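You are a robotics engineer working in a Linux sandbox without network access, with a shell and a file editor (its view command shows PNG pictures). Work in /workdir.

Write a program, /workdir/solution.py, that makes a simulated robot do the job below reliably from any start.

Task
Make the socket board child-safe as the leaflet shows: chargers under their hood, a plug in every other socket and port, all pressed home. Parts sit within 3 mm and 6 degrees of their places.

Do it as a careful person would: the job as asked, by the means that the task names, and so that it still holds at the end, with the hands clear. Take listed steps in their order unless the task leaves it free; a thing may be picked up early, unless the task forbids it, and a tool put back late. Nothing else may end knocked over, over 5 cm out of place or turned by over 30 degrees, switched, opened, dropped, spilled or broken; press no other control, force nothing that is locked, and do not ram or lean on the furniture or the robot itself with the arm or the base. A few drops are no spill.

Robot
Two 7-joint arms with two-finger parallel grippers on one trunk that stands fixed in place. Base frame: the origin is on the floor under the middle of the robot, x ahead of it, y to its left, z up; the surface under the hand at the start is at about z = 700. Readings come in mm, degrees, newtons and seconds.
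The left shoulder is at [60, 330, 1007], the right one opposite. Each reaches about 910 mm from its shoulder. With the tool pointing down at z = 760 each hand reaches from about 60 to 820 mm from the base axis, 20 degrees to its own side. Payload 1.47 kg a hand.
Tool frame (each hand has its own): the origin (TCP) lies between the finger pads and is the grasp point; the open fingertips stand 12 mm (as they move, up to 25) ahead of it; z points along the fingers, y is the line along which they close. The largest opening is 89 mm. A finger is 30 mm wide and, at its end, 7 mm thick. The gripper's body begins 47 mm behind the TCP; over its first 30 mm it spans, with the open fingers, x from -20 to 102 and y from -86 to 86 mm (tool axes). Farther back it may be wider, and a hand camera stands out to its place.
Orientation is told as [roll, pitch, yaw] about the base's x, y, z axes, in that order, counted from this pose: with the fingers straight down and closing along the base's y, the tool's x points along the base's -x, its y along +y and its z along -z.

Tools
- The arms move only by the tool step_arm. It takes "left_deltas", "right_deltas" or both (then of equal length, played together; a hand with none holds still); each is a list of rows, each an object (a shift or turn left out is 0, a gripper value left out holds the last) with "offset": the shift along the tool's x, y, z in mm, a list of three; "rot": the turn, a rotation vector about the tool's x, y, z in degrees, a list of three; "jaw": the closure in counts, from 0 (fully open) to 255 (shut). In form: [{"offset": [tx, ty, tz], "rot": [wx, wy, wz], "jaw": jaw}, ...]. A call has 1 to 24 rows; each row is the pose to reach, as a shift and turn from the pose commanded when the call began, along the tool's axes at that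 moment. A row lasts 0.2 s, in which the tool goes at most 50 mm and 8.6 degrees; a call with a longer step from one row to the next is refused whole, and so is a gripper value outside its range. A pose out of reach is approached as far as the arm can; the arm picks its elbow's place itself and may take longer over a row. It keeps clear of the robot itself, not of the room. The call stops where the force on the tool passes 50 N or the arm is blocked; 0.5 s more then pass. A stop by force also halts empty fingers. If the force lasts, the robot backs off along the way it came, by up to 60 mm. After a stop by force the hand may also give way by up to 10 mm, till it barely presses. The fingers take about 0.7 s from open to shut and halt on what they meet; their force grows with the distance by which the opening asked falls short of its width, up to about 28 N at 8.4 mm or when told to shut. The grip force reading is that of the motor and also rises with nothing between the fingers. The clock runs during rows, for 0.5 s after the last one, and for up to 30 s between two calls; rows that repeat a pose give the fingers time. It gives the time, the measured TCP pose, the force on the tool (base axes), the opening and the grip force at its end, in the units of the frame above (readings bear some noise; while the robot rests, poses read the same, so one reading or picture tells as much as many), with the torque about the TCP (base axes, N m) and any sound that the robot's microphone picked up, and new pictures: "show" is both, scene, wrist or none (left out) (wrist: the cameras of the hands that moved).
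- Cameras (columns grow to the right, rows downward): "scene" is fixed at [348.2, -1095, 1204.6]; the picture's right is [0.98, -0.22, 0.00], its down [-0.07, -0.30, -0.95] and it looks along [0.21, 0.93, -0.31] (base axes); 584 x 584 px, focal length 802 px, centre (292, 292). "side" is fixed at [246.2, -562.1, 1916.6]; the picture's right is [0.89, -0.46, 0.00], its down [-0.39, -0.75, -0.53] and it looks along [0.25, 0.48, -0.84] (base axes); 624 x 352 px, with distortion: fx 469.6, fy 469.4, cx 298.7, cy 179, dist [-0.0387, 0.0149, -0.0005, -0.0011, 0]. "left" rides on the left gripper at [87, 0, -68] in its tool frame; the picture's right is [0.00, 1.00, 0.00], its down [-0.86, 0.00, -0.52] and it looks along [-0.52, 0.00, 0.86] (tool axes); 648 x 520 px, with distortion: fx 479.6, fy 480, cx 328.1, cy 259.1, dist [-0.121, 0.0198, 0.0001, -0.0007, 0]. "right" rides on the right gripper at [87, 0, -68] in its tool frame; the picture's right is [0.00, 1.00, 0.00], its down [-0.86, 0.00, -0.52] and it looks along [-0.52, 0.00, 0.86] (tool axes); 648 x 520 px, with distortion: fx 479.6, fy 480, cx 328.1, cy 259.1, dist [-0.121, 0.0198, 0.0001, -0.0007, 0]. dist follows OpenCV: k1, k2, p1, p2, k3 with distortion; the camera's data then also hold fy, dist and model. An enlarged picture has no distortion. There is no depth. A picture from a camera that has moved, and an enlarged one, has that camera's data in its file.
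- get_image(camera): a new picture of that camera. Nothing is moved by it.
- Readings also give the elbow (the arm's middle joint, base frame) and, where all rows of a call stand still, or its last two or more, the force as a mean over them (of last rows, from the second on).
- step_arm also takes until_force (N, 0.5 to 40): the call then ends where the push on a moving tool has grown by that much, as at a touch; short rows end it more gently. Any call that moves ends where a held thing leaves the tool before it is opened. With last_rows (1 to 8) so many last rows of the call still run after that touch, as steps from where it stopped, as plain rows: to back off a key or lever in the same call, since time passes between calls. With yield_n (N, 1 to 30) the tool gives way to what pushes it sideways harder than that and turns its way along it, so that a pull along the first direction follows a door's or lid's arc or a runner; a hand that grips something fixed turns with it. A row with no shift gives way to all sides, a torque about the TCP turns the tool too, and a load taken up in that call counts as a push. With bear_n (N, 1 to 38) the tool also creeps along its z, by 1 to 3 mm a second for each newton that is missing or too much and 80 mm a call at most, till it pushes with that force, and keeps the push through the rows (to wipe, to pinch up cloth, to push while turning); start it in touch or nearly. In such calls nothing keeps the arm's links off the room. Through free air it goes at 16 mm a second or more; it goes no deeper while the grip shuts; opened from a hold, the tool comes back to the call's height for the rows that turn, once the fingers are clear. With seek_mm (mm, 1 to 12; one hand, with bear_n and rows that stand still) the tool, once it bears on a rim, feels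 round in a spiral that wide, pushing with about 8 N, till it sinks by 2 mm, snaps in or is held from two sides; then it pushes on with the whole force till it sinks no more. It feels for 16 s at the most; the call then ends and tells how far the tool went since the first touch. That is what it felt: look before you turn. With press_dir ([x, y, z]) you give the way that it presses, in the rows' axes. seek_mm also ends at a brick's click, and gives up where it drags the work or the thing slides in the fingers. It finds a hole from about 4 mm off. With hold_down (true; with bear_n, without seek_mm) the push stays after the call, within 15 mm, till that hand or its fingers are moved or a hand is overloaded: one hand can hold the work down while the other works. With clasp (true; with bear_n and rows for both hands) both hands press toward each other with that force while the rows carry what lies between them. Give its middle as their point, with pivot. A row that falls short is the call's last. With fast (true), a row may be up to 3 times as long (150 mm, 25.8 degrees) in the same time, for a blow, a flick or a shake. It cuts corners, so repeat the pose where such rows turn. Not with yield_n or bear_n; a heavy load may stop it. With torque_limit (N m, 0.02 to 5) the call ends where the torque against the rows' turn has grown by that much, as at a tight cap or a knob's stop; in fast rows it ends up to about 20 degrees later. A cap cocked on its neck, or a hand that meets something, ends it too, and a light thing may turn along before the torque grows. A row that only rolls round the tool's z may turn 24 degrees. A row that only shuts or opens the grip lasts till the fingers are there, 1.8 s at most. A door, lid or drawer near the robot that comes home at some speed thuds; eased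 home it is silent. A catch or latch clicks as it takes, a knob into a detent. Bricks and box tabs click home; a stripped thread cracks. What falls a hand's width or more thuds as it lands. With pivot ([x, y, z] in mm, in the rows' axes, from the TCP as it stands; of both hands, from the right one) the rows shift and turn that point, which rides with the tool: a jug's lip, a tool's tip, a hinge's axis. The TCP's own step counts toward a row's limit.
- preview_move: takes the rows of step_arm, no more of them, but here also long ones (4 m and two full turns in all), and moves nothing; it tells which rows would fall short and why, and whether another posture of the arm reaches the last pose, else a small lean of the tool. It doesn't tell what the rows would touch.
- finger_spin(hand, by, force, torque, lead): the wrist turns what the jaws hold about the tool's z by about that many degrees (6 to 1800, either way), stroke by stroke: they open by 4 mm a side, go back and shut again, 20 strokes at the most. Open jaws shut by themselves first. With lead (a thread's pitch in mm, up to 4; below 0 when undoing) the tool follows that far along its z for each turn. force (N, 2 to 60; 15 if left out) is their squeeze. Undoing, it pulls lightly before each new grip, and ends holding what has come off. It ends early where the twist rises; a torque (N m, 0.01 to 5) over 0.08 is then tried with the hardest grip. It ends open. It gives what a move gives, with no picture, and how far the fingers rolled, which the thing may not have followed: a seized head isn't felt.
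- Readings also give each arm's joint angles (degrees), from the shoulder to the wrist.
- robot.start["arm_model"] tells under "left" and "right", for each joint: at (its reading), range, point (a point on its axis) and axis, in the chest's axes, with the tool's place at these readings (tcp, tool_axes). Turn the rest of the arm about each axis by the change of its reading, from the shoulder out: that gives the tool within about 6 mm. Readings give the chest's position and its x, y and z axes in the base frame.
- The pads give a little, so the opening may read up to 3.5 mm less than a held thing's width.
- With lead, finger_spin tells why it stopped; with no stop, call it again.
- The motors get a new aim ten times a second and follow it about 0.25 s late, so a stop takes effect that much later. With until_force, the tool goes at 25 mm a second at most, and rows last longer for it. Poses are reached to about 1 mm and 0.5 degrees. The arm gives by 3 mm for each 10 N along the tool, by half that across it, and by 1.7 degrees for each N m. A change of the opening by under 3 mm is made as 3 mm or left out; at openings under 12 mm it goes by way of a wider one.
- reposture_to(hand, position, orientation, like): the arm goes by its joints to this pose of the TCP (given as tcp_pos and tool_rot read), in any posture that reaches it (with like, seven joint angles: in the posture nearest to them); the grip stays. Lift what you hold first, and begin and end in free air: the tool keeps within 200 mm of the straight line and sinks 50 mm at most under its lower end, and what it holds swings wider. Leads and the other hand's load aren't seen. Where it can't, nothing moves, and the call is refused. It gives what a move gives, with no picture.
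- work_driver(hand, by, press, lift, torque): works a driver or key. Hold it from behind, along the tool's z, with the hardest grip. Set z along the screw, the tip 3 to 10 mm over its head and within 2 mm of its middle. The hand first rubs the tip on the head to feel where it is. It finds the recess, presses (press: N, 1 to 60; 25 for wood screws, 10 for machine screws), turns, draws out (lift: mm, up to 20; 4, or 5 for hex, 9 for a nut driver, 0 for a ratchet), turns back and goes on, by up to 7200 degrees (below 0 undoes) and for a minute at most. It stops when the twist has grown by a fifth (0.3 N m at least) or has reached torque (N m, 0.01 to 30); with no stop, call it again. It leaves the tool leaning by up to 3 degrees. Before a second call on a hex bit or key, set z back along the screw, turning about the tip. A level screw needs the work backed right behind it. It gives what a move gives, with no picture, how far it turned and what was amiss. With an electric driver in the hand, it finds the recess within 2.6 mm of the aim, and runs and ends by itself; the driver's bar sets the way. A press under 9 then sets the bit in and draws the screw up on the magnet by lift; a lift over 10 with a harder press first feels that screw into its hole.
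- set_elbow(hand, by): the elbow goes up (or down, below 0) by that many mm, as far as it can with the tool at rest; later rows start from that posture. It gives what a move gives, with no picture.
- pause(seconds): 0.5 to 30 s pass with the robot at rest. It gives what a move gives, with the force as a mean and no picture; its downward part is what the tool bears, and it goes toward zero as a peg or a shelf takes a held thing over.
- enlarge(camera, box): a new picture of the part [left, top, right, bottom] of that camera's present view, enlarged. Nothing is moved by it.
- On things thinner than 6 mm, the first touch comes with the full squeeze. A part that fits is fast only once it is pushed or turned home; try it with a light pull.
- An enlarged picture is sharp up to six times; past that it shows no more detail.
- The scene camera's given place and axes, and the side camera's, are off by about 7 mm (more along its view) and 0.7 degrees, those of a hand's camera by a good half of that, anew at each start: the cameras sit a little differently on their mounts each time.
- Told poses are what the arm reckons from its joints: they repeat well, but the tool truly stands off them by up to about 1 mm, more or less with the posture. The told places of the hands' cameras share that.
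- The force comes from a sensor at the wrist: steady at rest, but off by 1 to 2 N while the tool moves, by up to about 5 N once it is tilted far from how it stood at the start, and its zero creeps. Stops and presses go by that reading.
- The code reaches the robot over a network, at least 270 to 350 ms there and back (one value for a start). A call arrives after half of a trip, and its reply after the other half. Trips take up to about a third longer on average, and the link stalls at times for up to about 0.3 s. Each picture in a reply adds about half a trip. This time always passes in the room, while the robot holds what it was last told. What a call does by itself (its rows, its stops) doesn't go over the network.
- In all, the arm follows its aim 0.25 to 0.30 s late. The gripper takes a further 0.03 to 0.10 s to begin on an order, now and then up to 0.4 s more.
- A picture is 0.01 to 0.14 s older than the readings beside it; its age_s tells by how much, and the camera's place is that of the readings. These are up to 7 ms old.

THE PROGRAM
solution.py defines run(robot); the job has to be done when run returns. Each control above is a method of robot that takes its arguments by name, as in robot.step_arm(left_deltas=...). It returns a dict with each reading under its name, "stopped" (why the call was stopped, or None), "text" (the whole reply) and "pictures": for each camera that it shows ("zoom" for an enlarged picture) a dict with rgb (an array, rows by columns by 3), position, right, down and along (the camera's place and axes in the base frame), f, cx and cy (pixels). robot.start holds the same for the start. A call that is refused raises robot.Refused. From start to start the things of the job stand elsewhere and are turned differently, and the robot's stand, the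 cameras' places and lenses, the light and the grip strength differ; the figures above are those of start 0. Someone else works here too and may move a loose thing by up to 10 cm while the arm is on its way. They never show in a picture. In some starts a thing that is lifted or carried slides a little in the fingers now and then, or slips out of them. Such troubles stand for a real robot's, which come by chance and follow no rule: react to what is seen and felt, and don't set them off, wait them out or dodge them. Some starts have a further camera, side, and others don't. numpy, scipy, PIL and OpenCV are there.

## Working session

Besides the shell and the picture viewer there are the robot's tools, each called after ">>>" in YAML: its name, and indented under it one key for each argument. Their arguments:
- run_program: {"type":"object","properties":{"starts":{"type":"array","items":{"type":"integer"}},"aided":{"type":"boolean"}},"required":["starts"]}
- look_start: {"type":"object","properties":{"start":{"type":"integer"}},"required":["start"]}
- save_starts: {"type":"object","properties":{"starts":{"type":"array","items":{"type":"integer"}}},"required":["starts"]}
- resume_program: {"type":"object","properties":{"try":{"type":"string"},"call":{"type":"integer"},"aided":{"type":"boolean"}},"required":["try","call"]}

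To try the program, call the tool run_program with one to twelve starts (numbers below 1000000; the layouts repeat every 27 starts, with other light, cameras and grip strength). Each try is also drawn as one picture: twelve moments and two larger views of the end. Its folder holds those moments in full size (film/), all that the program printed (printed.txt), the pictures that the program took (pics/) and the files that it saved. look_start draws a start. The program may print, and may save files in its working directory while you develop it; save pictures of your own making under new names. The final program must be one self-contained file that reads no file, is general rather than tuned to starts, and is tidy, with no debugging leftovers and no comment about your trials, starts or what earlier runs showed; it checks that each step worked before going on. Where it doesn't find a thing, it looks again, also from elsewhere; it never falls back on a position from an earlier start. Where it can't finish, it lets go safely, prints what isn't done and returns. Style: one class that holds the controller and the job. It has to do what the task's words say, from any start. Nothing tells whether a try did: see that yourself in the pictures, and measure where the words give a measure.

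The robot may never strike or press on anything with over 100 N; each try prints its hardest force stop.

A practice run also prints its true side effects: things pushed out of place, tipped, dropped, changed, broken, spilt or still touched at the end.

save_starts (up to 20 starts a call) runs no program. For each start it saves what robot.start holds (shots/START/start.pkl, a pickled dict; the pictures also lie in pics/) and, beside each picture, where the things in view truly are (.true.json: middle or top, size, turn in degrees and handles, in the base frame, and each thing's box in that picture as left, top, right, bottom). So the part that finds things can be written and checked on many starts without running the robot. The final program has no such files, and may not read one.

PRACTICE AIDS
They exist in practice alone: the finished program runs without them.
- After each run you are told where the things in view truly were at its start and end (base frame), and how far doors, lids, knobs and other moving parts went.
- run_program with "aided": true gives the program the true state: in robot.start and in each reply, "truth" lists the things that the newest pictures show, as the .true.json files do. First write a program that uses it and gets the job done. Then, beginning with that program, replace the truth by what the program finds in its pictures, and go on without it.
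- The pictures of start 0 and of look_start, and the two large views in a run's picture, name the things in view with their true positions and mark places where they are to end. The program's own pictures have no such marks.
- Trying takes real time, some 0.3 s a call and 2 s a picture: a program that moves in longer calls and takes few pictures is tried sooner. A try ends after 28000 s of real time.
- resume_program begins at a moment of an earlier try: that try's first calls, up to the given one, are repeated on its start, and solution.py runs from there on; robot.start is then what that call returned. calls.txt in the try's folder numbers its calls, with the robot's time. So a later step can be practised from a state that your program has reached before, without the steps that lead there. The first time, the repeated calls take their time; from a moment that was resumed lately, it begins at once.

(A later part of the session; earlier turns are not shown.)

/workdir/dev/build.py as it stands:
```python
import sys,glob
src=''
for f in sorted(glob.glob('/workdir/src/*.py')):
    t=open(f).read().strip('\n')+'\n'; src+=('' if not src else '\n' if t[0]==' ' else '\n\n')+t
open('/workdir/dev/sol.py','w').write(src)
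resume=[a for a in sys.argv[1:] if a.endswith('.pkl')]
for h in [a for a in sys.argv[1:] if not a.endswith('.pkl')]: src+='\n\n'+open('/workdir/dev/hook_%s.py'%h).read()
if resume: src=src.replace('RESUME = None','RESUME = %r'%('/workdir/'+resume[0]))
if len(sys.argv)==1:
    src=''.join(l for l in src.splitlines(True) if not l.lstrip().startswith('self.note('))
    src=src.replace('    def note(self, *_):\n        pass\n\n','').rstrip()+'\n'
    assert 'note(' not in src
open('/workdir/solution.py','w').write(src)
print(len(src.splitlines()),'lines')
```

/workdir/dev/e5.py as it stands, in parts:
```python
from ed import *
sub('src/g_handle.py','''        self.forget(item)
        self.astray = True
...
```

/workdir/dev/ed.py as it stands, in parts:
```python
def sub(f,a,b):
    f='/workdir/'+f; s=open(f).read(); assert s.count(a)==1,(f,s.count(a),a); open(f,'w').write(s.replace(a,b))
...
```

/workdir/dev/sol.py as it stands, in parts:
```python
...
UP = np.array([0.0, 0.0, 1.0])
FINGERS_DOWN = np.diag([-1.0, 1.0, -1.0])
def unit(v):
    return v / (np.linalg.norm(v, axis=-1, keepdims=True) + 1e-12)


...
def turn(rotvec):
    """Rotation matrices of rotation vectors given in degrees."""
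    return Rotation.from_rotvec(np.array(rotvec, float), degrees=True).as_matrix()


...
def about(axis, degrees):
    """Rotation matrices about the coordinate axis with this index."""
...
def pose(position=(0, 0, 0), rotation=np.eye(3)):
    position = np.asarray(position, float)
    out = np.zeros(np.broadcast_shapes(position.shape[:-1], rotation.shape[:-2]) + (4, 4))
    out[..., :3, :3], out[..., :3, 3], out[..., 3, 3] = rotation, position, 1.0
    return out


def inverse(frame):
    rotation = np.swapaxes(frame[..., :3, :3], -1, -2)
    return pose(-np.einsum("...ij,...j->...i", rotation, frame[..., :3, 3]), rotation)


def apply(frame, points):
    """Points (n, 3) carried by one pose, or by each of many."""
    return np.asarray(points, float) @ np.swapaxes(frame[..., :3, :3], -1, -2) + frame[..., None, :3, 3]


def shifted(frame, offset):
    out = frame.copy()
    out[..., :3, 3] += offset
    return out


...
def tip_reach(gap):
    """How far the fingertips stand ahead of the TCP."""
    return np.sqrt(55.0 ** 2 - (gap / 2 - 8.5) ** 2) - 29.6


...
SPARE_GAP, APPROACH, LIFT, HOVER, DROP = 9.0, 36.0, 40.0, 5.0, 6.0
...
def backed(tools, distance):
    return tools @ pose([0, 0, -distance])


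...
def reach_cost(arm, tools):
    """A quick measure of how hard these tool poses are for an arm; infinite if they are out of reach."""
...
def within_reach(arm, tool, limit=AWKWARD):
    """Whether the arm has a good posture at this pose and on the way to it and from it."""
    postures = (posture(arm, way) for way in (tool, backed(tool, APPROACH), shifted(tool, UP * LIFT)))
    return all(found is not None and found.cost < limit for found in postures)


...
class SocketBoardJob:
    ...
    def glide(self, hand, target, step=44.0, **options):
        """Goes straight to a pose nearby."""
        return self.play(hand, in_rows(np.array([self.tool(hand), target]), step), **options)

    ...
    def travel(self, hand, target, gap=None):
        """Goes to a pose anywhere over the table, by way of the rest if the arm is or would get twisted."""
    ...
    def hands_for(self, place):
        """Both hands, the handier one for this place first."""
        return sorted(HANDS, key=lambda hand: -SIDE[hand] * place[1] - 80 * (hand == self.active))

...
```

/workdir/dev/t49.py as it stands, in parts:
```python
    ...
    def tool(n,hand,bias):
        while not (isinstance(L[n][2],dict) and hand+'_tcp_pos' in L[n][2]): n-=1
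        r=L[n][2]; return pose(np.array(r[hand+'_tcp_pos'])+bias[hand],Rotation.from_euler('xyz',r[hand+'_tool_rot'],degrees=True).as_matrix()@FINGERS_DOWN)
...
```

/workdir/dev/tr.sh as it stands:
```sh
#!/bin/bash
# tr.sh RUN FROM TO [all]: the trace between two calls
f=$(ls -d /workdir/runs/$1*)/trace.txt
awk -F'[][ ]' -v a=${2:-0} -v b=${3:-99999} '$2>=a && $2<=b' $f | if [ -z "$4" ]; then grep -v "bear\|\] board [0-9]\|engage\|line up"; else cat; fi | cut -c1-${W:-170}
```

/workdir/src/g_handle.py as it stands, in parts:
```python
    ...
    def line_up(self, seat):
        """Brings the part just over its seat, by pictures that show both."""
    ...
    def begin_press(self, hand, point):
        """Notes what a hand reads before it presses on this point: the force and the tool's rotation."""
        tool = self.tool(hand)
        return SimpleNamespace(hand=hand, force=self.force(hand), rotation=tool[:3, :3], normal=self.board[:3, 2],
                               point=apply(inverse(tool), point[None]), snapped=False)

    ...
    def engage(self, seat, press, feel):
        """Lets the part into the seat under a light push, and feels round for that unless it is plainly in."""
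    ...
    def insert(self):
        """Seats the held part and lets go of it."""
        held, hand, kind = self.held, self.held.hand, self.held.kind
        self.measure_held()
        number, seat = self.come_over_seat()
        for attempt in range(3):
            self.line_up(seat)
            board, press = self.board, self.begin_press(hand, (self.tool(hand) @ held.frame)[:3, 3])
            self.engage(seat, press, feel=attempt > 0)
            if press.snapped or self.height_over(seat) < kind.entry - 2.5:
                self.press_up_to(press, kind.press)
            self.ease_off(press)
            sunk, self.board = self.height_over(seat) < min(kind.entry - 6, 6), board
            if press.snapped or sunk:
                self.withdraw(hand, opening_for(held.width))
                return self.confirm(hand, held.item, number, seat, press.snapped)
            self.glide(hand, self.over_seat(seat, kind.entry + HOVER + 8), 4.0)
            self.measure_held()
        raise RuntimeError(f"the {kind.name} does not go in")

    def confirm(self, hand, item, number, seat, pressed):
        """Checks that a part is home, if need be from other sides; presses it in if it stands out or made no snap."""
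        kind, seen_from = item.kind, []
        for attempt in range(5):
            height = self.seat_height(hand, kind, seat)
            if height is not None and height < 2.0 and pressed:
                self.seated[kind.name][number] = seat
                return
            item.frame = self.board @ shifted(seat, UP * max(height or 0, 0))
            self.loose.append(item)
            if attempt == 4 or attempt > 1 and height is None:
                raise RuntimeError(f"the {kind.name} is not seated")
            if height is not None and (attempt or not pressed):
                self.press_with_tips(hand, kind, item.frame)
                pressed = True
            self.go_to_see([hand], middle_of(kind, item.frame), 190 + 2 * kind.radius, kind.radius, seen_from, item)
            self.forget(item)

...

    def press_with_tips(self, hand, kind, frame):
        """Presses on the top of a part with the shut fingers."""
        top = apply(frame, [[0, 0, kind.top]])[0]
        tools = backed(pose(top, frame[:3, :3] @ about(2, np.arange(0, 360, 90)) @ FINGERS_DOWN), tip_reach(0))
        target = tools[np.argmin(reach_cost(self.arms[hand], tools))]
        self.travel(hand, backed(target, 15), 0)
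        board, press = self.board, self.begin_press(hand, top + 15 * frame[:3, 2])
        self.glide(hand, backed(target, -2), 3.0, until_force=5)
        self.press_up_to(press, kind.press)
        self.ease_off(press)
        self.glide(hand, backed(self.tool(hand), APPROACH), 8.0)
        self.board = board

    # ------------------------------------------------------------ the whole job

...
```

```bash
cd /workdir; cat src/e_plan.py
```

```text
# ---------------------------------------------------------------- grasps and plans

SPARE_GAP, APPROACH, LIFT, HOVER, DROP = 9.0, 36.0, 40.0, 5.0, 6.0
REGRASP_COST, MOST_PITCH, STROKE = 4.0, 46.0, 120.0


def grasps_on(kind, index, axis, firm):
    """Tool poses in the part's frame that pinch one piece, with their widths and costs."""
    piece = kind.pieces[index]
    centre, width = piece.frame[:3, 3], 2 * piece.half[axis]
    outlines = [apply(other.frame, box_edges(-other.half, other.half, 2.0)) - centre for other in kind.pieces]
    wider = [points for points in outlines if abs(points[:, axis]).max() > width / 2 + 0.3]
    flat = np.maximum(piece.half - [piece.round, piece.round, piece.edge], 0.5) * (np.arange(3) != axis)
    face = lattice(*(np.linspace(-half, half, 13 if half else 1) for half in flat))
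    tip = tip_reach(width)
    for sign, angle in itertools.product((1, -1), np.arange(0, 360, 7.5)):
        closing = sign * np.eye(3)[axis]
        ahead = about(axis, angle) @ np.eye(3)[(axis + 1) % 3]
        rotation = np.column_stack([np.cross(closing, ahead), closing, ahead])
        on_face, blocking = face @ rotation, np.vstack(wider + [np.zeros((0, 3))]) @ rotation
        nearest = (np.vstack(outlines) @ ahead).min()
        for aside in (0, -6, 6, -12, 12) + (-24, 24) * bool(flat.max() > 40):
            in_way = blocking[abs(blocking[:, 0] - aside) < FINGER_HALF + 1.5, 2]
            deepest = min(in_way.min(initial=np.inf) - 1.6, on_face[:, 2].max() + 2, nearest + 32)
            for lead in deepest - np.array([0, 3, 7, 12]):
                touched = (abs(on_face[:, 0] - aside) < FINGER_HALF - 1) & (on_face[:, 2] < lead - 1)
                if touched.sum() < 8:
                    continue
                contact, bite = face[touched].mean(0) + centre, lead - on_face[touched, 2].min()
                span = np.sqrt(face[touched].var(0).sum())
                if span < 2.2 or bite < 4:
                    continue
                cost = (3.2 / span) ** 2 + (4 / bite) ** 2 + abs(aside) / 15 + (0.0 if firm else 0.7)
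                cost += (np.linalg.norm(contact - kind.middle) / 14 / span) ** 2
                pitch = angle_between(ahead, -UP)
                press = (pitch / 24) ** 2 + (np.linalg.norm(contact[:2]) / 5) ** 2
                yield (pose(centre + rotation @ [aside, 0, lead - tip], rotation), contact, width, cost,
                       press if firm and pitch < MOST_PITCH else np.inf)


@lru_cache(maxsize=None)
def grasps_of(name):
    kind = next(kind for kind in LEAFLET_ORDER if kind.name == name)
    columns = zip(*(grasp for grip in kind.grips for grasp in grasps_on(kind, *grip)))
    return SimpleNamespace(**dict(zip(("tool", "contact", "width", "cost", "press"), map(np.array, columns))))


def backed(tools, distance):
    return tools @ pose([0, 0, -distance])


def room_cost(margins, tools, widths, skew=0.0):
    """How tight it is for the hand to come to these poses and to shut or open there; infinite if it can't."""
    cost = np.full(len(tools), np.inf)
    for width in np.unique(widths):
        gap = opening_for(width, skew)
        tips = np.vstack([finger_points(width), finger_points(gap)])
        chosen = np.flatnonzero((widths == width) & (tools[:, 2, 2] < -0.3))
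        chosen = chosen[headroom(margins.near, tools[chosen], tips) > 0.6]
        body = np.minimum(headroom(margins.far, tools[chosen], body_points(gap)),
                          headroom(margins.far, backed(tools[chosen], APPROACH), body_points(gap)))
        way_in = np.min([headroom(margins.near, backed(tools[chosen], share * APPROACH), tips)
                         for share in (0.0, 0.5, 1.0)], axis=0)
        tightness = 5 / np.maximum(body, 5) + 1 / np.maximum(way_in, 1)
        cost[chosen] = np.where((body > 5) & (way_in > 0.6), tightness, np.inf)
    return cost


def reach_cost(arm, tools):
    """A quick measure of how hard these tool poses are for an arm; infinite if they are out of reach."""
    span = stretch(arm, tools)
    homeward = (arm.shoulder - tools[..., :3, 3]) * [1, 1, 0]
    from_limit = angle_between(tools[..., :3, 0] * [1, 1, 0], homeward)
    tilt = angle_between(tools[..., :3, 2], -UP)
    across = np.maximum(-np.sign(arm.shoulder[1]) * tools[..., 1, 3], 0)
    cost = (np.maximum(span - EASY_STRETCH, 0) / 12 + (tilt / 55) ** 2 + (across / 180) ** 2
            + (np.maximum(45 - from_limit, 0) / 15) ** 2)
    return np.where((span < FULL_STRETCH - 1) & (span > 230) & (from_limit > 18) & (across < 270), cost, np.inf)


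def within_reach(arm, tool, limit=AWKWARD):
    """Whether the arm has a good posture at this pose and on the way to it and from it."""
    postures = (posture(arm, way) for way in (tool, backed(tool, APPROACH), shifted(tool, UP * LIFT)))
    return all(found is not None and found.cost < limit for found in postures)


def skewed(kind, frame, skew):
    """A part's pose, turned about the vertical through its middle."""
    return placed(kind, about(2, skew) @ frame[:3, :3], middle_of(kind, frame))


def opening_for(width, skew=0.0):
    return min(width + SPARE_GAP + 0.5 * abs(skew), FULL_GAP)


def outline_of(kind, step):
    return np.vstack([apply(piece.frame, box_edges(-piece.half, piece.half, step)) for piece in kind.pieces])


def free_spots(kind, frame, margins, mat, level):
    """Roomy places on the mat for a part, far apart, and the mask of where it may lie."""
    free = np.uint8(mat & (margins.bare < level + 1))
    room = cv2.distanceTransform(free, cv2.DIST_L2, 3) * CELL
    grid = lattice(np.arange(450, 830, 20), np.arange(-560, 561, 20), [level])
    home = middle_of(kind, frame) * [1, 1, 0] + UP * level
    worth = (np.minimum(heights_at(room, grid), kind.radius + 60) - 0.1 * abs(grid[:, 0] - 620)
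             - 0.05 * np.linalg.norm(grid - home, axis=1))
    spots = [home] if heights_at(room, home) > 0.6 * kind.radius + 14 else []
    for spot in grid[np.argsort(-worth)]:
        if len(spots) < 6 and heights_at(room, spot) > 0.6 * kind.radius + 14 and all(
                np.linalg.norm(spot - other) > 100 for other in spots):
            spots.append(spot)
    return spots, cv2.erode(free, disc(10))


def stations(kind, spots, safe):
    """For each way of resting, the poses in which a part could be set down on these spots."""
    for way in kind.ways:
        frames = np.array([placed(kind, about(2, yaw) @ way.rotation, spot + UP * (way.depth + 0.5))
                           for spot in spots for yaw in range(0, 360, 30)]).reshape(-1, 4, 4)
        frames = frames[heights_at(safe, apply(frames, outline_of(kind, 10.0))).all(-1)]
        if len(frames):
            yield way, frames


def tried_before(tools, tried):
    """A surcharge on the tool poses that are like those that have led to a setback."""
    return sum(6.0 * ((angle_between(tools[:, :3, 2], other[:3, 2]) < 10)
                      & (angle_between(tools[:, :3, 1], other[:3, 1]) < 10)) for other in tried)


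def plan(arms, kind, frame, seats, pressing, margins, mat, level, tried):
    """The next carry that brings a part into a seat, or to a rest from which a new grasp leads on; or None.

    seats maps their numbers to their poses; the far ones go first. With pressing, the last grasp has to be one that
    can press the part home. A skewed grasp turns a small plug about the vertical as the fingers shut.
    """
    grasps = grasps_of(kind.name)

    def hold_costs(frames, room):
        cost = np.full((len(frames), len(arms), len(room)), np.inf, np.float32)
        chosen = np.flatnonzero(np.isfinite(room))
        for i, arm in enumerate(arms.values()):
            cost[:, i, chosen] = reach_cost(arm, frames[:, None] @ grasps.tool[chosen]) + room[chosen]
        return cost

    def pick_costs(skew):
        start = skewed(kind, frame, skew)
        room = room_cost(margins, start @ grasps.tool, grasps.width, skew) + tried_before(start @ grasps.tool, tried)
        twist = np.where(np.isfinite(grasps.press), 2 + abs(skew) / 10, np.inf) if skew else 0.0
        return hold_costs(start[None], room + twist)[0]

    def station_costs(frames, rock, around):
        """The costs of leaving the part there, if need be from a little higher, and of taking it again."""
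        room = room_cost(around, frames[0] @ grasps.tool, grasps.width)
        raised = room_cost(around, shifted(frames[0], UP * DROP) @ grasps.tool, grasps.width) if rock > 15 else np.inf
        return hold_costs(frames, np.minimum(room, raised + 2) + 12 / rock), hold_costs(frames, room)

    def next_step(values, offers, sources, skews):
        """The cheapest carry from one of these poses; None if it proves unfit, and the costs are then amended."""
        total = puts + values[:, None, None] + offers.min(0) + np.float32(grasps.cost)
        end, side, grasp = np.unravel_index(np.argmin(total), total.shape)
        hand, source, tool = list(arms)[side], np.argmin(offers[:, side, grasp]), grasps.tool[grasp]
        alike = angle_between(np.swapaxes(grasps.tool[:, :3, :3], 1, 2), tool[:3, :3].T).max(1) < 1
        rest = end - len(numbers)
        if end in unchecked:
            unchecked.remove(end)
            puts[end:end + 1], takes[rest:rest + 1] = station_costs(ends[end:end + 1], rocks[rest], margins)
        elif not within_reach(arms[hand], sources[source] @ tool):
            offers[source, side, alike] = np.inf
        elif not within_reach(arms[hand], ends[end] @ tool):
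            puts[end, side, alike] = np.inf
        else:
            drop = 0 if rest < 0 or np.isfinite(takes[rest, side, grasp]) else DROP
            return SimpleNamespace(hand=hand, grasp=tool, contact=grasps.contact[grasp], width=grasps.width[grasp],
                                   skew=skews[source], end=shifted(ends[end], UP * drop), rough=False, rest=rest,
                                   seat=numbers[end] if rest < 0 else None, cost=total[end, side, grasp])
        return None

    def choose(skews):
        """The first carry of the cheapest chain that the arms can follow to its end, else of the likeliest one."""
        picks, likeliest = np.array([pick_costs(skew) for skew in skews]), None
        for _ in range(250):
            values = np.where(np.arange(len(ends)) < len(numbers), 0, np.inf).astype(np.float32)
            for _ in range(4 * len(takes[:1])):
                onward = (puts + values[:, None, None]).min(0) + np.float32(grasps.cost + REGRASP_COST)
                values[len(numbers):] = (takes + onward).min((1, 2))
            if not np.isfinite(puts + values[:, None, None] + picks.min(0)).any():
                break
            first = step = next_step(values, picks, [skewed(kind, frame, skew) for skew in skews], skews)
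            likeliest = first or likeliest
            for _ in range(5):
                if step is not None and step.seat is None:
                    step = next_step(values, takes[step.rest, None], ends[len(numbers) + step.rest, None], [0])
            if step is not None:
                return first
        return likeliest

    numbers = [number for number in seats for _ in kind.twins]
    ends = np.array([seat @ twin for seat in seats.values() for twin in kind.twins])
    nearness = 0.015 * (ends[:, 0, 3].max() - ends[:, 0, 3])
    effort = grasps.press if pressing else 0.0
    puts = np.concatenate([hold_costs(end[None], room_cost(margins, end @ grasps.tool, grasps.width) + effort + near)
                           for end, near in zip(ends, nearness)])
    takes, rocks, unchecked = puts[:0], [], set()
    direct = choose([0])
    if direct is not None and direct.cost < 9:
        return direct
    flat = margins_of(np.full((8, 8), level, np.float32))
    for way, frames in stations(kind, *free_spots(kind, frame, margins, mat, level)):
        added = (frames, *station_costs(frames, way.rock, flat))
        ends, puts, takes = map(np.concatenate, zip((ends, puts, takes), added))
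        rocks += [way.rock] * len(frames)
    unchecked.update(range(len(numbers), len(ends)))
    return choose([0] if kind in (CHARGER, HOOD) else [0, -10, 10, -20, 20]) or direct


def rough_pinches(kind, frame, margins, tried):
    """Costs, tool poses and widths of pinches that fit round a part in a tight or far spot, however it lies."""
    points, middle = apply(frame, outline_of(kind, 2.0)), middle_of(kind, frame)
    offsets = np.linspace(-1, 1, 13) * max(0.8 * kind.radius, 15)
    lean, aside = lattice([0, -15, 15, -30, 30, -45, 45, -55, 55], offsets).T
    for heading in range(0, 360, 5):
        level = pose(middle, about(2, heading) @ FINGERS_DOWN)
        across = apply(inverse(level), points)[:, 1]
        width = float(np.ceil(np.ptp(across)))
        if width > FULL_GAP - SPARE_GAP:
            continue
        centres = np.outer(aside, [1, 0, 0]) + [0, (across.max() + across.min()) / 2, 0]
        tools = backed(level @ pose(centres, about(1, lean)), tip_reach(width))
        tips = np.vstack([finger_points(gap) for gap in (width, opening_for(width))])
        sink = np.minimum(headroom(margins.near, tools, tips) - 1, middle[2] - points[:, 2].min())
        tools = shifted(tools, -np.outer(sink, UP))
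        held = apply(inverse(tools), points)
        too_deep = np.maximum(-20 - np.where(abs(held[..., 0]) < 30, held[..., 2], 0).min(1), 0)
        tools = tools @ pose(np.outer(-too_deep, UP))
        covered = (abs(held[..., 0]) < FINGER_HALF - 1) & (held[..., 2] + too_deep[:, None] < tip_reach(width) - 1)
        squareness = abs(level[:3, 1] @ frame[:3, :3]).max()
        cost = (room_cost(margins, tools, np.full(len(tools), width)) + 0.5 / (covered.mean(1) + 1e-3)
                + 8 * (1 - squareness) + tried_before(tools, tried))
        yield from ((cost[i], tools[i], width) for i in np.flatnonzero(cost < 30))


def wall_pinches(kind, frame, margins, tried):
    """The like for the hood, by an end wall, with one finger reaching in past a side wall."""
    if kind is HOOD:
        length, breadth, _ = HOOD.pieces[1].half - HOOD_WALL / 2
        end, side, pitch, yaw = lattice([-1, 1], [-1, 1], range(0, 60, 5), [90, 270]).T
        rim = pose(np.column_stack([end * length, side * (breadth - 4), 0 * end]), about(0, side * pitch))
        tips = rim @ pose(np.column_stack([0 * end, -side * FINGER_HALF, 0 * end + 22]), about(2, yaw))
        tools = backed(frame @ tips, tip_reach(HOOD_WALL))
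        cost = 3 + room_cost(margins, tools, np.full(len(tools), HOOD_WALL)) + tried_before(tools, tried)
        yield from zip(cost, tools, itertools.repeat(HOOD_WALL))


def channel_pinches(kind, frame, board, tried):
    """The like for a part that lies in the channel between the strips, into which the fingers just fit."""
    points = apply(inverse(board) @ frame, kind.points)
    (x, y, _), width = (points.min(0) + points.max(0)) / 2, float(np.ceil(np.ptp(points[:, 0])))
    if abs(x) < 180 and abs(y) < 12 and points[:, 2].min() < -15 and width < FULL_GAP - SPARE_GAP:
        for lean, yaw in lattice([0, -8, 8, -16, 16], [90, 270]):
            rise = 1.5 + (opening_for(width) / 2 + FINGER_THICK) * abs(np.sin(np.radians(lean)))
            tips = board @ pose([x, 0, rise - CHANNEL_DEPTH], about(1, lean) @ about(2, yaw) @ FINGERS_DOWN)
            tool = backed(tips, tip_reach(width))
            yield 5 + abs(lean) / 4 + float(np.sum(tried_before(tool[None], tried))), tool, width


def plan_clearing(arms, kind, frame, board, margins, mat, level, tried):
    """A rough carry that takes a part out of a tight or far spot and leaves it in the open; or None."""
    pinches = [*rough_pinches(kind, frame, margins, tried), *wall_pinches(kind, frame, margins, tried),
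               *channel_pinches(kind, frame, board, tried)]
    pinches = [(cost + reach_cost(arm, tool), hand, tool, width) for cost, tool, width in pinches
               for hand, arm in arms.items()]
    pinches = sorted((pinch for pinch in pinches if pinch[0] < 30), key=lambda pinch: pinch[0])[:200]
    middle, (spots, safe) = middle_of(kind, frame), free_spots(kind, frame, margins, mat, level)
    ends = [placed(kind, about(2, yaw) @ frame[:3, :3], spot + UP * (middle[2] + 1))
            for spot in spots if np.linalg.norm((spot - middle)[:2]) > 30 for yaw in (0, 45, -45, 90, -90)]
    ends = [end for end in ends if heights_at(safe, apply(end, outline_of(kind, 10.0))).all()]
    for limit, (cost, hand, tool, width) in itertools.product((AWKWARD, 2 * AWKWARD), pinches):
        arm, grasp = arms[hand], inverse(frame) @ tool
        lowest = min(apply(frame, kind.points)[:, 2].min(), apply(tool, finger_points(width))[:, 2].min())
        for end in shifted(np.array(ends), -UP * lowest) if ends and within_reach(arm, tool, limit) else ():
            there = (end @ grasp)[None]
            if np.isfinite(reach_cost(arm, there) + room_cost(margins, there, np.array([width]))) and within_reach(
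                    arm, there[0]):
                return SimpleNamespace(hand=hand, grasp=grasp, contact=kind.middle, width=width, skew=0, end=end,
                                       rough=True, seat=None, cost=cost)
    return None


def raking_poses(arm, kind, frame, margins):
    """The steepest poses of the hood, open side down, from which its far wall can draw a part toward the arm."""
    points, middle = apply(frame, kind.points), middle_of(kind, frame)
    (x, y, _), grasps, found = middle - arm.shoulder, grasps_of(HOOD.name), []
    for pitch, yaw in lattice([35, 28, 22, 16, 10], np.degrees(np.arctan2(y, x)) + np.array([0, -12, 12, -24, 24])):
        level = pose([*middle[:2], points[:, 2].min()], about(2, yaw))
        local = apply(inverse(level), points)
        rim = [local[:, 0].max() + 5, (local[:, 1].max() + local[:, 1].min()) / 2, 0.25 * local[:, 2].max()]
        hood = level @ pose(rim, about(1, pitch)) @ pose([HOOD_WALL - HOOD.pieces[1].half[0], 0, 0])
        stroke = shifted(hood[None].repeat(8, 0), np.outer(np.linspace(0, -STROKE, 8), level[:3, 0]))
        tools = hood @ grasps.tool
        tools = tools[np.isfinite(reach_cost(arm, tools) + room_cost(margins, tools, grasps.width))]
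        if len(found) < 4 and headroom(margins.near, stroke, outline_of(HOOD, 8.0)).min() > 1 and any(
                within_reach(arm, tool) for tool in tools[np.argsort(stretch(arm, tools))[:60:3]]):
            found.append(hood)
    return found


# ---------------------------------------------------------------- viewpoints and paths

def camera_poses(mount, target, distance, slants):
    """Tool poses from which the camera has the target a little above its middle, from all round."""
    slant, bearing, roll = lattice(slants, range(0, 360, 30), range(0, 360, 30)).T
    sight = about(2, bearing) @ about(1, 180 - slant)
    cameras = pose(target - distance * sight[:, :, 2], sight @ about(2, roll) @ about(0, -7))
    return cameras @ inverse(mount)


def viewpoint(arm, tool, mount, target, distance, radius, margins, seen_from):
    """The handiest pose for a slanting look at a target from a new side, or None."""
    tools = camera_poses(mount, target, distance, (14, 26, 36, 46))
    sights = unit((tools @ mount)[:, :3, 3] - target)
    cost = reach_cost(arm, tools) + (np.maximum(34 - angle_between(sights, UP), 0) / 12) ** 2
    cost += np.linalg.norm(tools[:, :3, 3] - tool[:3, 3], axis=1) / 400
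    cost += angle_between(tools[:, :3, 0], tool[:3, 0]) / 150
    for sight in seen_from:
        cost += (np.maximum(50 - angle_between(sights, sight), 0) / 9) ** 2
    line = target + sights[:, None] * np.linspace(radius, distance, 30)[:, None]
    cost += 3 * (line[..., 2] - 0.6 * radius < heights_at(margins.far, line)).any(1)
    outline = np.vstack([finger_points(FULL_GAP), body_points(FULL_GAP)])
    cost[headroom(margins.far, tools, outline) < 25] = np.inf
    for i in np.argsort(cost)[:40]:
        found = posture(arm, tools[i]) if np.isfinite(cost[i]) else None
        if found is not None and found.cost < 4 and found.joints[1] > 5:
            return tools[i]
    return None


def spin_of(arm, tool, joints):
    """A tool's lean and spin, the spin counted in the turn of the wrist that these joint angles have."""
    lean, spin = lean_and_spin(tool[:3, :3])
    reach = tool[:3, 3] - arm.shoulder
    rough = np.degrees(np.arctan2(reach[1], reach[0])) + 180 - joints[6] * arm.signs[6]
    return lean, rough + wrap(spin - rough)


def sweep(arm, start, start_joints, end, end_joints):
    """Poses from one tool pose to another, in an arc round the shoulder and not across the wrist's limit."""
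    ends = []
    for tool, joints in ((start, start_joints), (end, end_joints)):
        x, y, z = backed(tool, WRIST_TO_TCP[2])[:3, 3] - arm.shoulder
        lean, spin = spin_of(arm, tool, joints)
        ends.append([np.hypot(x, y), np.arctan2(y, x), z, spin, *lean])
    steps = np.linspace(*ends, 61)
    radius, heading, z, spin = steps.T[:4]
    flange = arm.shoulder + np.column_stack([radius * np.cos(heading), radius * np.sin(heading), z])
    return backed(pose(flange, tool_rotation(steps[:, 4:], spin)), -WRIST_TO_TCP[2])


def over_obstacles(path, outline, heights):
    """A path raised, and if need be bent toward the robot, so that the outline stays over the map."""
    options = []
    for pull in (0, 70, 140, 220):
        bent = shifted(path, np.outer(np.sin(np.linspace(0, np.pi, len(path))), [-pull, 0, 0]))
        need = maximum_filter1d(np.maximum(-headroom(heights, bent, outline), 0), 5)
        lift = np.minimum(np.maximum.accumulate(need), np.maximum.accumulate(need[::-1])[::-1])
        options.append((lift.max() + 0.3 * pull, shifted(bent, np.outer(lift, UP))))
    return min(options, key=lambda option: option[0])[1]


def in_rows(path, step=44.0):
    """Evenly spaced poses along a path, after its first, no farther apart than a row may go."""
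    rotations = Rotation.from_matrix(path[:, :3, :3])
    turns = np.degrees((rotations[:-1].inv() * rotations[1:]).magnitude())
    effort = np.maximum(np.linalg.norm(np.diff(path[:, :3, 3], axis=0), axis=1) / step, turns / 7.8) + 1e-6
    effort = np.append(0, np.cumsum(effort))
    stops = np.linspace(0, effort[-1], int(effort[-1]) + 2)[1:]
    return pose(np.column_stack([np.interp(stops, effort, values) for values in path[:, :3, 3].T]),
                Slerp(effort, rotations)(stops).as_matrix())


def rows_of(origin, poses):
    steps = inverse(origin) @ poses
    return [{"offset": step[:3, 3].tolist(), "rot": rotvec_of(step[:3, :3]).tolist()} for step in steps]
```

```bash
cd /workdir/dev; W=200 ./tr.sh 043_start129 70 180 all | grep -v "\] board [0-9]" | head -90; W=200 ./tr.sh 043_start134 595 640 | head -40
```

```text
[72 132] in hand three-pin plug [690.1, -42.5, 800.8] tilt 1 yaw -157 share 0.98 moved [-1.9, -0.4, 4.9] [0.2, -2.1, -0.0]
[75 136] in hand three-pin plug [690.4, -43.2, 785.3] tilt 1 yaw -157 share 0.99 moved [-0.1, -0.0, 0.1] [0.0, 0.5, 0.0]
[75 136] line up 0.4 0.5
[77 141] bear 2.5 [-0.1, -0.7, -0.0] [-0.7, -0.1, 8.1] None
[77 141] engage [-1.0, 0.9, 0.2] [-0.7, -0.1, 8.1]
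[78 143] bear -5.0 [0.3, 0.3, -0.1] [0.4, -0.7, 3.5] None
[79 150] STOP stopped in row 1 (left hand): it sank and bears again, or is held from two sides; the commanded pose is now the measured one [-1.8  0.3  1.5]
[79 150] engage [4.3, 0.2, -5.5] [-0.5, 0.0, 1.7]
[80 152] bear 5.6 [-0.3, -0.1, 0.2] [-1.4, 0.8, 7.3] None
[81 153] bear 5.6 [0.1, 0.4, 0.1] [-0.5, 0.5, 11.9] None
[82 155] bear 5.6 [0.4, 0.4, 0.1] [1.5, -0.6, 16.0] None
[83 157] bear 5.6 [0.0, 0.4, 0.1] [1.1, -0.1, 20.1] None
[84 158] bear 5.6 [0.2, 0.3, 0.1] [1.7, -0.1, 25.1] None
[85 160] bear 5.6 [0.3, 0.1, -0.2] [-0.3, 1.3, 30.8] None
[86 162] bear 5.0 [-0.0, 0.5, -0.2] [1.8, 0.0, 32.8] None
[87 164] STOP stopped in row 4 (left hand): the arm was blocked; the commanded pose is now the measured one [-2.5  1.3  2. ]
[87 164] bear 3.7 [0.4, 0.3, 0.1] [-1.2, 1.0, 2.2] None
[88 166] bear 5.6 [0.2, 0.1, -0.0] [-1.6, 1.2, 7.5] None
[89 168] bear 5.6 [0.2, 0.2, -0.0] [1.7, -0.8, 11.4] None
[90 170] bear 5.6 [0.4, 0.4, -0.0] [-0.7, 0.6, 17.9] None
[91 171] bear 5.6 [0.2, 0.4, -0.1] [0.6, 0.3, 22.5] None
[92 173] bear -12.0 [0.0, 0.4, -0.0] [0.5, -0.8, 11.2] None
[93 175] bear -7.1 [-0.2, -0.4, -0.0] [0.2, 0.3, 5.3] None
[94 177] bear -3.0 [-0.6, -0.7, 0.0] [-1.5, 0.6, 2.7] None
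[98 180] seated three-pin plug [687.7, -43.9, 770.1] tilt 1 yaw -158 share 0.99 [0.29, 0.0, 6.83]
[98 180] SETBACK the pose is out of reach
[109 200] straighten left [ -6.  18.  47.  77. -36.  66.  45.]
[118 209] listed [('three', [769, 278, 731]), ('three', [836, 293, 738]), ('three', [767, 352, 739]), ('three', [688, -44, 763]), ('three', [697, 260, 735]), ('three', [612, 213, 736]), ('two-p', [662
[118 209] === deliver three-pin plug [612. 213. 736.]
[119 223] straighten right [ 21.  12.  12.  82. -23.  60.  39.]
[125 231] inspect three-pin plug [612.4, 212.1, 741.4] tilt 3 yaw 76 share 0.76
[125 231] plan left w 12.0 skew 0 seat 1 cost 2.1 pitch 8 end [637.6, -64.9, 759.3] tilt 1 tooltilt 8
[128 236] before the grasp three-pin plug [612.5, 211.7, 742.7] tilt 1 yaw 77 share 0.99
[132 243] in hand three-pin plug [614.0, 211.4, 781.7] tilt 3 yaw 78 share 1.00 moved [-0.1, -0.4, 0.7] [0.5, -2.8, -0.7]
[136 249] in hand three-pin plug [638.3, -65.0, 806.6] tilt 2 yaw -158 share 0.99 moved [-0.7, 0.1, 0.9] [0.5, 1.1, -0.0]
[139 252] in hand three-pin plug [638.4, -65.2, 784.4] tilt 1 yaw -157 share 1.00 moved [-0.1, 0.0, -0.0] [0.2, 0.9, 0.2]
[139 252] line up 0.5 0.6
[141 258] bear 3.3 [0.0, -0.5, -0.0] [-0.6, 1.3, 9.7] None
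[141 258] engage [-0.3, 0.8, 0.2] [-0.6, 1.3, 9.7]
[142 260] bear -6.1 [0.3, 0.0, -0.1] [0.4, -0.1, 2.6] None
[143 266] STOP stopped in row 1 (left hand): it sank and bears again, or is held from two sides; the commanded pose is now the measured one [-0.2 -0.5  0.8]
[143 266] engage [3.2, -0.4, -10.2] [0.4, -0.2, 1.4]
[144 267] bear 5.6 [-0.2, 0.3, -0.5] [-1.5, 1.4, 8.3] None
[145 269] bear 5.6 [-0.1, 0.4, -0.3] [0.2, 0.9, 12.8] None
[146 271] bear 5.6 [0.3, 0.3, -0.1] [0.9, 0.0, 17.4] None
[147 272] bear 5.6 [0.4, 0.5, -0.1] [-0.2, 1.1, 22.9] None
[148 274] bear 5.6 [0.1, -0.1, 0.0] [0.5, 0.2, 26.5] None
[149 276] HEARD snap
[149 276] bear 5.6 [0.2, 0.4, 0.1] [3.2, -2.0, 26.1] snap
[150 278] bear -12.0 [0.3, 0.6, 0.3] [1.3, -0.6, 15.3] None
[151 279] bear -10.0 [-0.6, -0.7, 0.1] [0.1, -0.1, 5.8] None
[152 281] bear -3.4 [-0.4, -0.7, -0.0] [1.1, -0.5, 3.1] None
[156 284] seated three-pin plug [636.5, -64.9, 763.8] tilt 0 yaw -158 share 1.00 [-0.58, -0.05, 0.92]
[156 284] === deliver three-pin plug [688. -44. 763.]
[157 290] straighten left [38. 49. -2. 71. -7. 55. 63.]
[163 298] inspect three-pin plug [688.0, -43.3, 769.7] tilt 1 yaw -158 share 0.94
[165 298] seated three-pin plug [687.9, -43.1, 770.1] tilt 1 yaw -158 share 1.00 [0.02, -0.49, 7.27]
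[169 308] bear 5.6 [-0.0, 0.1, 0.5] [-0.3, -0.4, 7.7] None
[170 310] bear 5.6 [-0.1, 0.3, 0.1] [0.2, 0.2, 11.5] None
[171 312] HEARD snap
[171 312] bear 5.6 [-0.3, -0.1, 0.2] [1.7, 1.2, 12.5] snap
[172 313] bear -8.0 [-0.1, 0.3, 0.1] [0.2, 0.9, 5.7] None
[173 315] bear -3.3 [0.2, -0.1, 0.0] [1.3, 1.0, 2.2] None
[178 320] seated three-pin plug [688.3, -43.0, 763.8] tilt 1 yaw -158 share 1.00 [-0.37, -0.5, 1.05]
[178 320] === deliver three-pin plug [697. 260. 735.]
[179 326] straighten right [ 48.  45. -11.  69. -25.  66.  13.]
[597 934] seated charger [641.0, -12.0, 783.0] tilt 1 yaw -174 share 1.00 [0.07, -0.19, -1.16]
[597 934] === deliver hood [ 812. -436.  747.]
[598 939] straighten left [ 37.  49. -11.  67.   9.  65.  32.]
[605 949] inspect hood [814.6, -436.0, 741.6] tilt 89 yaw 108 share 0.88
[605 949] plan right w 56.6 skew 0 seat None cost 12.5 pitch 90 end [839.9, -421.4, 780.4] tilt 90 tooltilt 30
[608 956] before the grasp hood [815.1, -435.7, 741.9] tilt 90 yaw 108 share 1.00
[612 963] in hand hood [815.0, -436.4, 780.9] tilt 90 yaw 108 share 1.00 moved [-0.4, -0.1, 0.3] [0.1, 0.1, 0.4]
[616 972] NO ROUTE [-10.  55.  19.  61. -50.  58. -97.] [   4.   53.   -7.   64.  -26.   51. -105.]
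[617 976] straighten right [-10.  55.  19.  61. -50.  58. -97.]
[619 981] NO ROUTE [-11.  55.  20.  62. -51.  58. -96.] [   4.   53.   -7.   64.  -26.   51. -105.]
[619 981] SETBACK the arm does not get to the pose
[637 1011] straighten right [  2.  14.  34.  80. -29.  62.  41.]
```

```bash
cd /workdir/dev; cat > /tmp/e.py <<'EOF'
import sys; sys.path.insert(0,'/workdir/dev')
from ed import sub
sub('src/g_handle.py','''        """Seats the held part and lets go of it."""
''','''        """Seats the held part and lets go of it. Further tries aim aside, the way the camera judges least well."""
''')
sub('src/g_handle.py','''        for attempt in range(3):
            self.line_up(seat)
            board, press = self.board, self.begin_press(hand, (self.tool(hand) @ held.frame)[:3, 3])
            self.engage(seat, press, feel=attempt > 0)
''','''        for aside in (0.0, -1.3, 1.3, 0.0):
            self.line_up(seat)
            board, press = self.board, self.begin_press(hand, (self.tool(hand) @ held.frame)[:3, 3])
            toward_camera = unit((inverse(board) @ self.tool(hand))[:3, 0] * [1, 1, 0])
            self.engage(shifted(seat, aside * toward_camera), press, feel=aside != 0)
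''')
sub('src/g_handle.py','''                self.press_with_tips(hand, kind, item.frame)
''','''                hand = self.press_with_tips(kind, item.frame)
''')
sub('src/g_handle.py','''    def press_with_tips(self, hand, kind, frame):
        """Presses on the top of a part with the shut fingers."""
        top = apply(frame, [[0, 0, kind.top]])[0]
        tools = backed(pose(top, frame[:3, :3] @ about(2, np.arange(0, 360, 90)) @ FINGERS_DOWN), tip_reach(0))
        target = tools[np.argmin(reach_cost(self.arms[hand], tools))]
        self.travel(hand, backed(target, 15), 0)
''','''    def tips_on(self, top, rotation):
        """A hand, and its pose as upright as it can be, in which the shut fingers touch this point of a top."""
        for lean, hand in itertools.product((0, 12, 24), self.hands_for(top)):
            arm = self.arms[hand]
            leaning = turn(lean * unit(np.cross(top - arm.shoulder, UP))) @ rotation
            tools = backed(pose(top, leaning @ about(2, np.arange(0, 360, 90)) @ FINGERS_DOWN), tip_reach(0))
            costs = reach_cost(arm, tools)
            if np.isfinite(costs.min()) and within_reach(arm, tools[np.argmin(costs)]):
                return hand, tools[np.argmin(costs)]
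        raise RuntimeError("the part that stands out is out of reach")

    def press_with_tips(self, kind, frame):
        """Presses on the top of a part with the shut fingers, and tells of which hand."""
        top = apply(frame, [[0, 0, kind.top]])[0]
        hand, target = self.tips_on(top, frame[:3, :3])
        self.travel(hand, backed(target, 15), 0)
''')
sub('src/g_handle.py','''        self.glide(hand, backed(self.tool(hand), APPROACH), 8.0)
        self.board = board
''','''        self.glide(hand, backed(self.tool(hand), APPROACH), 8.0)
        self.board = board
        return hand
''')
EOF
python /tmp/e.py; python build.py log trace; cat util.py | head -40
```

```text
2330 lines
import sys; sys.path.insert(0,'/workdir/dev')
from sol import *
import sol, pickle, time, logs, glob
np.set_printoptions(precision=2,suppress=True,linewidth=170)
TRUTH=pickle.load(open('/workdir/dev/truth.pkl','rb'))
def true_board(s):
    b=[x for x in TRUTH[s%27] if x['name']=='socket board'][0]
    R=about(2,b['yaw']); return pose(np.array(b['centre'])+R@[-1,-11,17.5],R)
def told_mounts(start):
    out={}
    for h in ('left','right'):
        R=Rotation.from_euler('xyz',start[h+'_tool_rot'],degrees=True).as_matrix()@FINGERS_DOWN
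        out[h]=inverse(pose(start[h+'_tcp_pos'],R))@told_frame(start['pictures'][h])
    return out
def views_of(run):
    L=logs.load(run); M=told_mounts(L[0][2]); out=[]; last=L[0][2]
    for k,(name,kw,rep) in enumerate(L):
        if not isinstance(rep,dict): continue
        if 'left_finger_gap' in rep: last=rep
        if name in('get_image','enlarge'):
            h=kw['camera']; p=list(logs.decode(rep)['pictures'].values())[0]
            v=view_of(p,h,M[h],last[h+'_finger_gap']); v.hand=h; v.zoom=name=='enlarge'; v.call=k
            out.append(develop(v,M[h],np.zeros(3),np.ones(3)))
    return out,M
def bgr(v,gain=1): return np.clip(v.rgb[:,:,::-1]*gain,0,255).astype(np.uint8).copy()
def dots(im,px,col,r=1):
    for p in px:
        if abs(p).max()<5000: cv2.circle(im,(int(p[0]*8),int(p[1]*8)),int(r*8),col,-1,cv2.LINE_AA,3)
def tile(ims,cols,scale=1,out='/workdir/dev/m1.png'):
    ims=[cv2.resize(i,None,fx=scale,fy=scale,interpolation=cv2.INTER_AREA if scale<1 else cv2.INTER_CUBIC) for i in ims]
    ims=[i if i.ndim==3 else cv2.cvtColor(i,cv2.COLOR_GRAY2BGR) for i in ims]
    h=max(i.shape[0] for i in ims);w=max(i.shape[1] for i in ims)
    M=np.zeros(((len(ims)+cols-1)//cols*h,cols*w,3),np.uint8)
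    for k,i in enumerate(ims): M[k//cols*h:k//cols*h+i.shape[0],k%cols*w:k%cols*w+i.shape[1]]=i
    cv2.imwrite(out,M)
def label(im,t): cv2.putText(im,t,(4,16),0,0.55,(0,255,255),1,cv2.LINE_AA); return im
def draw(im,v,kind,frame,col=(0,255,0)):
    for p in kind.pieces:
        h=cv2.convexHull(np.int32(np.clip(project(v,apply(frame,p.points)),-9999,9999)*8)); cv2.polylines(im,[h],True,col,1,cv2.LINE_AA,3)
    if kind.mark is not None: cv2.polylines(im,[np.int32(project(v,apply(frame,kind.mark))*8)],True,(255,255,0),1,cv2.LINE_AA,3)
```

```bash
cd /workdir; python dev/build.py log trace runs/043_start129/state0516.pkl; cd dev; cat > t50.py <<'EOF'
from util import *
job=job_of('/workdir/runs/043_start129',156) if 'job_of' in globals() else None
print([k for k in globals() if k.endswith('_of')])
EOF
python t50.py; sed -n 40,80p util.py
```

```text
2330 lines
['rotvec_of', 'arm_of', 'middle_of', 'view_of', 'white_of', 'patch_of', 'contrast_of', 'spill_of', 'cells_of', 'margins_of', 'grasps_of', 'outline_of', 'spin_of', 'rows_of', 'views_of', 'state_of']
    if kind.mark is not None: cv2.polylines(im,[np.int32(project(v,apply(frame,kind.mark))*8)],True,(255,255,0),1,cv2.LINE_AA,3)
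def cutview(v,P,half,size=200):
    sc=size/(2*half/grain(v,P)); sh=size/2-sc*project(v,P)
    im=cv2.warpAffine(bgr(v),np.c_[np.eye(2)*sc,sh],(size,size),flags=cv2.INTER_CUBIC)
    return im,SimpleNamespace(f=v.f*sc,centre=v.centre*sc+sh,camera=v.camera)
def describe(kind,f):
    return '%s tilt %.0f yaw %.0f'%(np.round(middle_of(kind,f),1),angle_between(f[:3,2],UP),np.degrees(np.arctan2(f[1,0],f[0,0])))
KIND={k.name:k for k in LEAFLET_ORDER}
def load_sets(run):
    D=pickle.load(open(run+'/sets.pkl','rb')); V,M=views_of(run)
    for v in V: develop(v,D['mount'][v.hand],np.zeros(3),D['white'][v.hand])
    return D,{v.call:v for v in V}
import gzip
def state_of(run,call):
    f=[f for f in sorted(glob.glob(run+'/state*.pkl')) if int(f[-8:-4])<=call][-1]
    return SimpleNamespace(**pickle.load(gzip.open(f)))
_L={}
def view_at(run,call,S):
    if run not in _L: _L[run]=logs.load(run)
    L=_L[run]; name,kw,rep=L[call]; h=kw['camera']
    last=[r for _,_,r in L[:call+1] if isinstance(r,dict) and 'left_finger_gap' in r][-1]
    v=view_of(list(logs.decode(rep)['pictures'].values())[0],h,S.told_mount[h],last[h+'_finger_gap']); v.hand=h
    return develop(v,S.mount[h],S.bias[h],S.white[h])
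def job_at(run,call):
    S=state_of(run,call); job=SocketBoardJob.__new__(SocketBoardJob); job.__dict__.update(vars(S))
    job.loose=[SimpleNamespace(**{**i,'kind':KIND[i['kind']]}) for i in S.loose]
    return job
def say_plan(kind,frame,c):
    return None if c is None else '%s w%.0f sk%d seat %s cost %.1f pitch %.0f picktilt %.0f endtilt %.0f end %s'%(c.hand,c.width,c.skew,c.seat,c.cost,angle_between(c.grasp[:3,2],-UP),angle_between((frame@c.grasp)[:3,2],-UP),angle_between((c.end@c.grasp)[:3,2],-UP),describe(kind,c.end))
```

>>> resume_program:
  try: "043_start129"
  call: 516

```text
start 129: the program ran to its end; ended at 1359 s after 288 calls; force stops 0; side effects: none; picture: runs/044_start129/film.png
truly, at the start (base frame, mm): socket board middle [528.0, -76.0, 738.0], turned -158.0 degrees; wall charger middle [536.0, 305.0, 747.0], turned -90.0 degrees; wall charger middle [600.0, 305.0, 747.0], turned -90.0 degrees; wall charger middle [664.0, 305.0, 747.0], turned -90.0 degrees; three-pin safety plug middle [533.0, 208.0, 735.0], turned -90.0 degrees; three-pin safety plug middle [768.0, 277.0, 732.0], turned -127.0 degrees; three-pin safety plug middle [611.0, 212.0, 735.0], turned 76.0 degrees; three-pin safety plug middle [835.0, 292.0, 732.0], turned 31.0 degrees; three-pin safety plug middle [766.0, 352.0, 732.0], turned -88.0 degrees; three-pin safety plug middle [699.0, 255.0, 731.0], turned 116.0 degrees; two-pin safety plug middle [550.0, -345.0, 735.0], turned -90.0 degrees; two-pin safety plug middle [605.0, -345.0, 735.0], turned -90.0 degrees; two-pin safety plug middle [660.0, -345.0, 735.0], turned -90.0 degrees; port plug middle [541.0, -420.0, 738.0], turned -90.0 degrees; port plug middle [587.0, -420.0, 738.0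], turned -90.0 degrees; port plug middle [633.0, -420.0, 738.0], turned -90.0 degrees
truly, at the end (base frame, mm): socket board middle [522.0, -76.0, 738.0], turned -157.0 degrees; wall charger middle [656.0, 42.0, 777.0], turned -157.0 degrees; wall charger middle [620.0, 27.0, 777.0], turned -157.0 degrees; wall charger middle [584.0, 12.0, 776.0], turned -157.0 degrees; three-pin safety plug middle [682.0, -43.0, 757.0], turned -157.0 degrees; three-pin safety plug middle [475.0, -130.0, 755.0], turned -157.0 degrees; three-pin safety plug middle [630.0, -64.0, 757.0], turned -157.0 degrees; three-pin safety plug middle [424.0, -152.0, 755.0], turned -157.0 degrees; three-pin safety plug middle [527.0, -108.0, 756.0], turned -157.0 degrees; three-pin safety plug middle [579.0, -86.0, 756.0], turned -157.0 degrees; two-pin safety plug middle [537.0, -8.0, 756.0], turned 23.0 degrees; two-pin safety plug middle [498.0, -25.0, 756.0], turned 23.0 degrees; two-pin safety plug middle [459.0, -41.0, 755.0], turned 22.0 degrees; port plug middle [419.0, -58.0, 757.0], turned 22.0 degrees; port plug middle [364.0, -82.0, 757.0], turned -157.0 degrees; port plug middle [391.0, -70.0, 757.0], turned 23.0 degrees
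All parts are seated.
time 1358.5 calls 289
```

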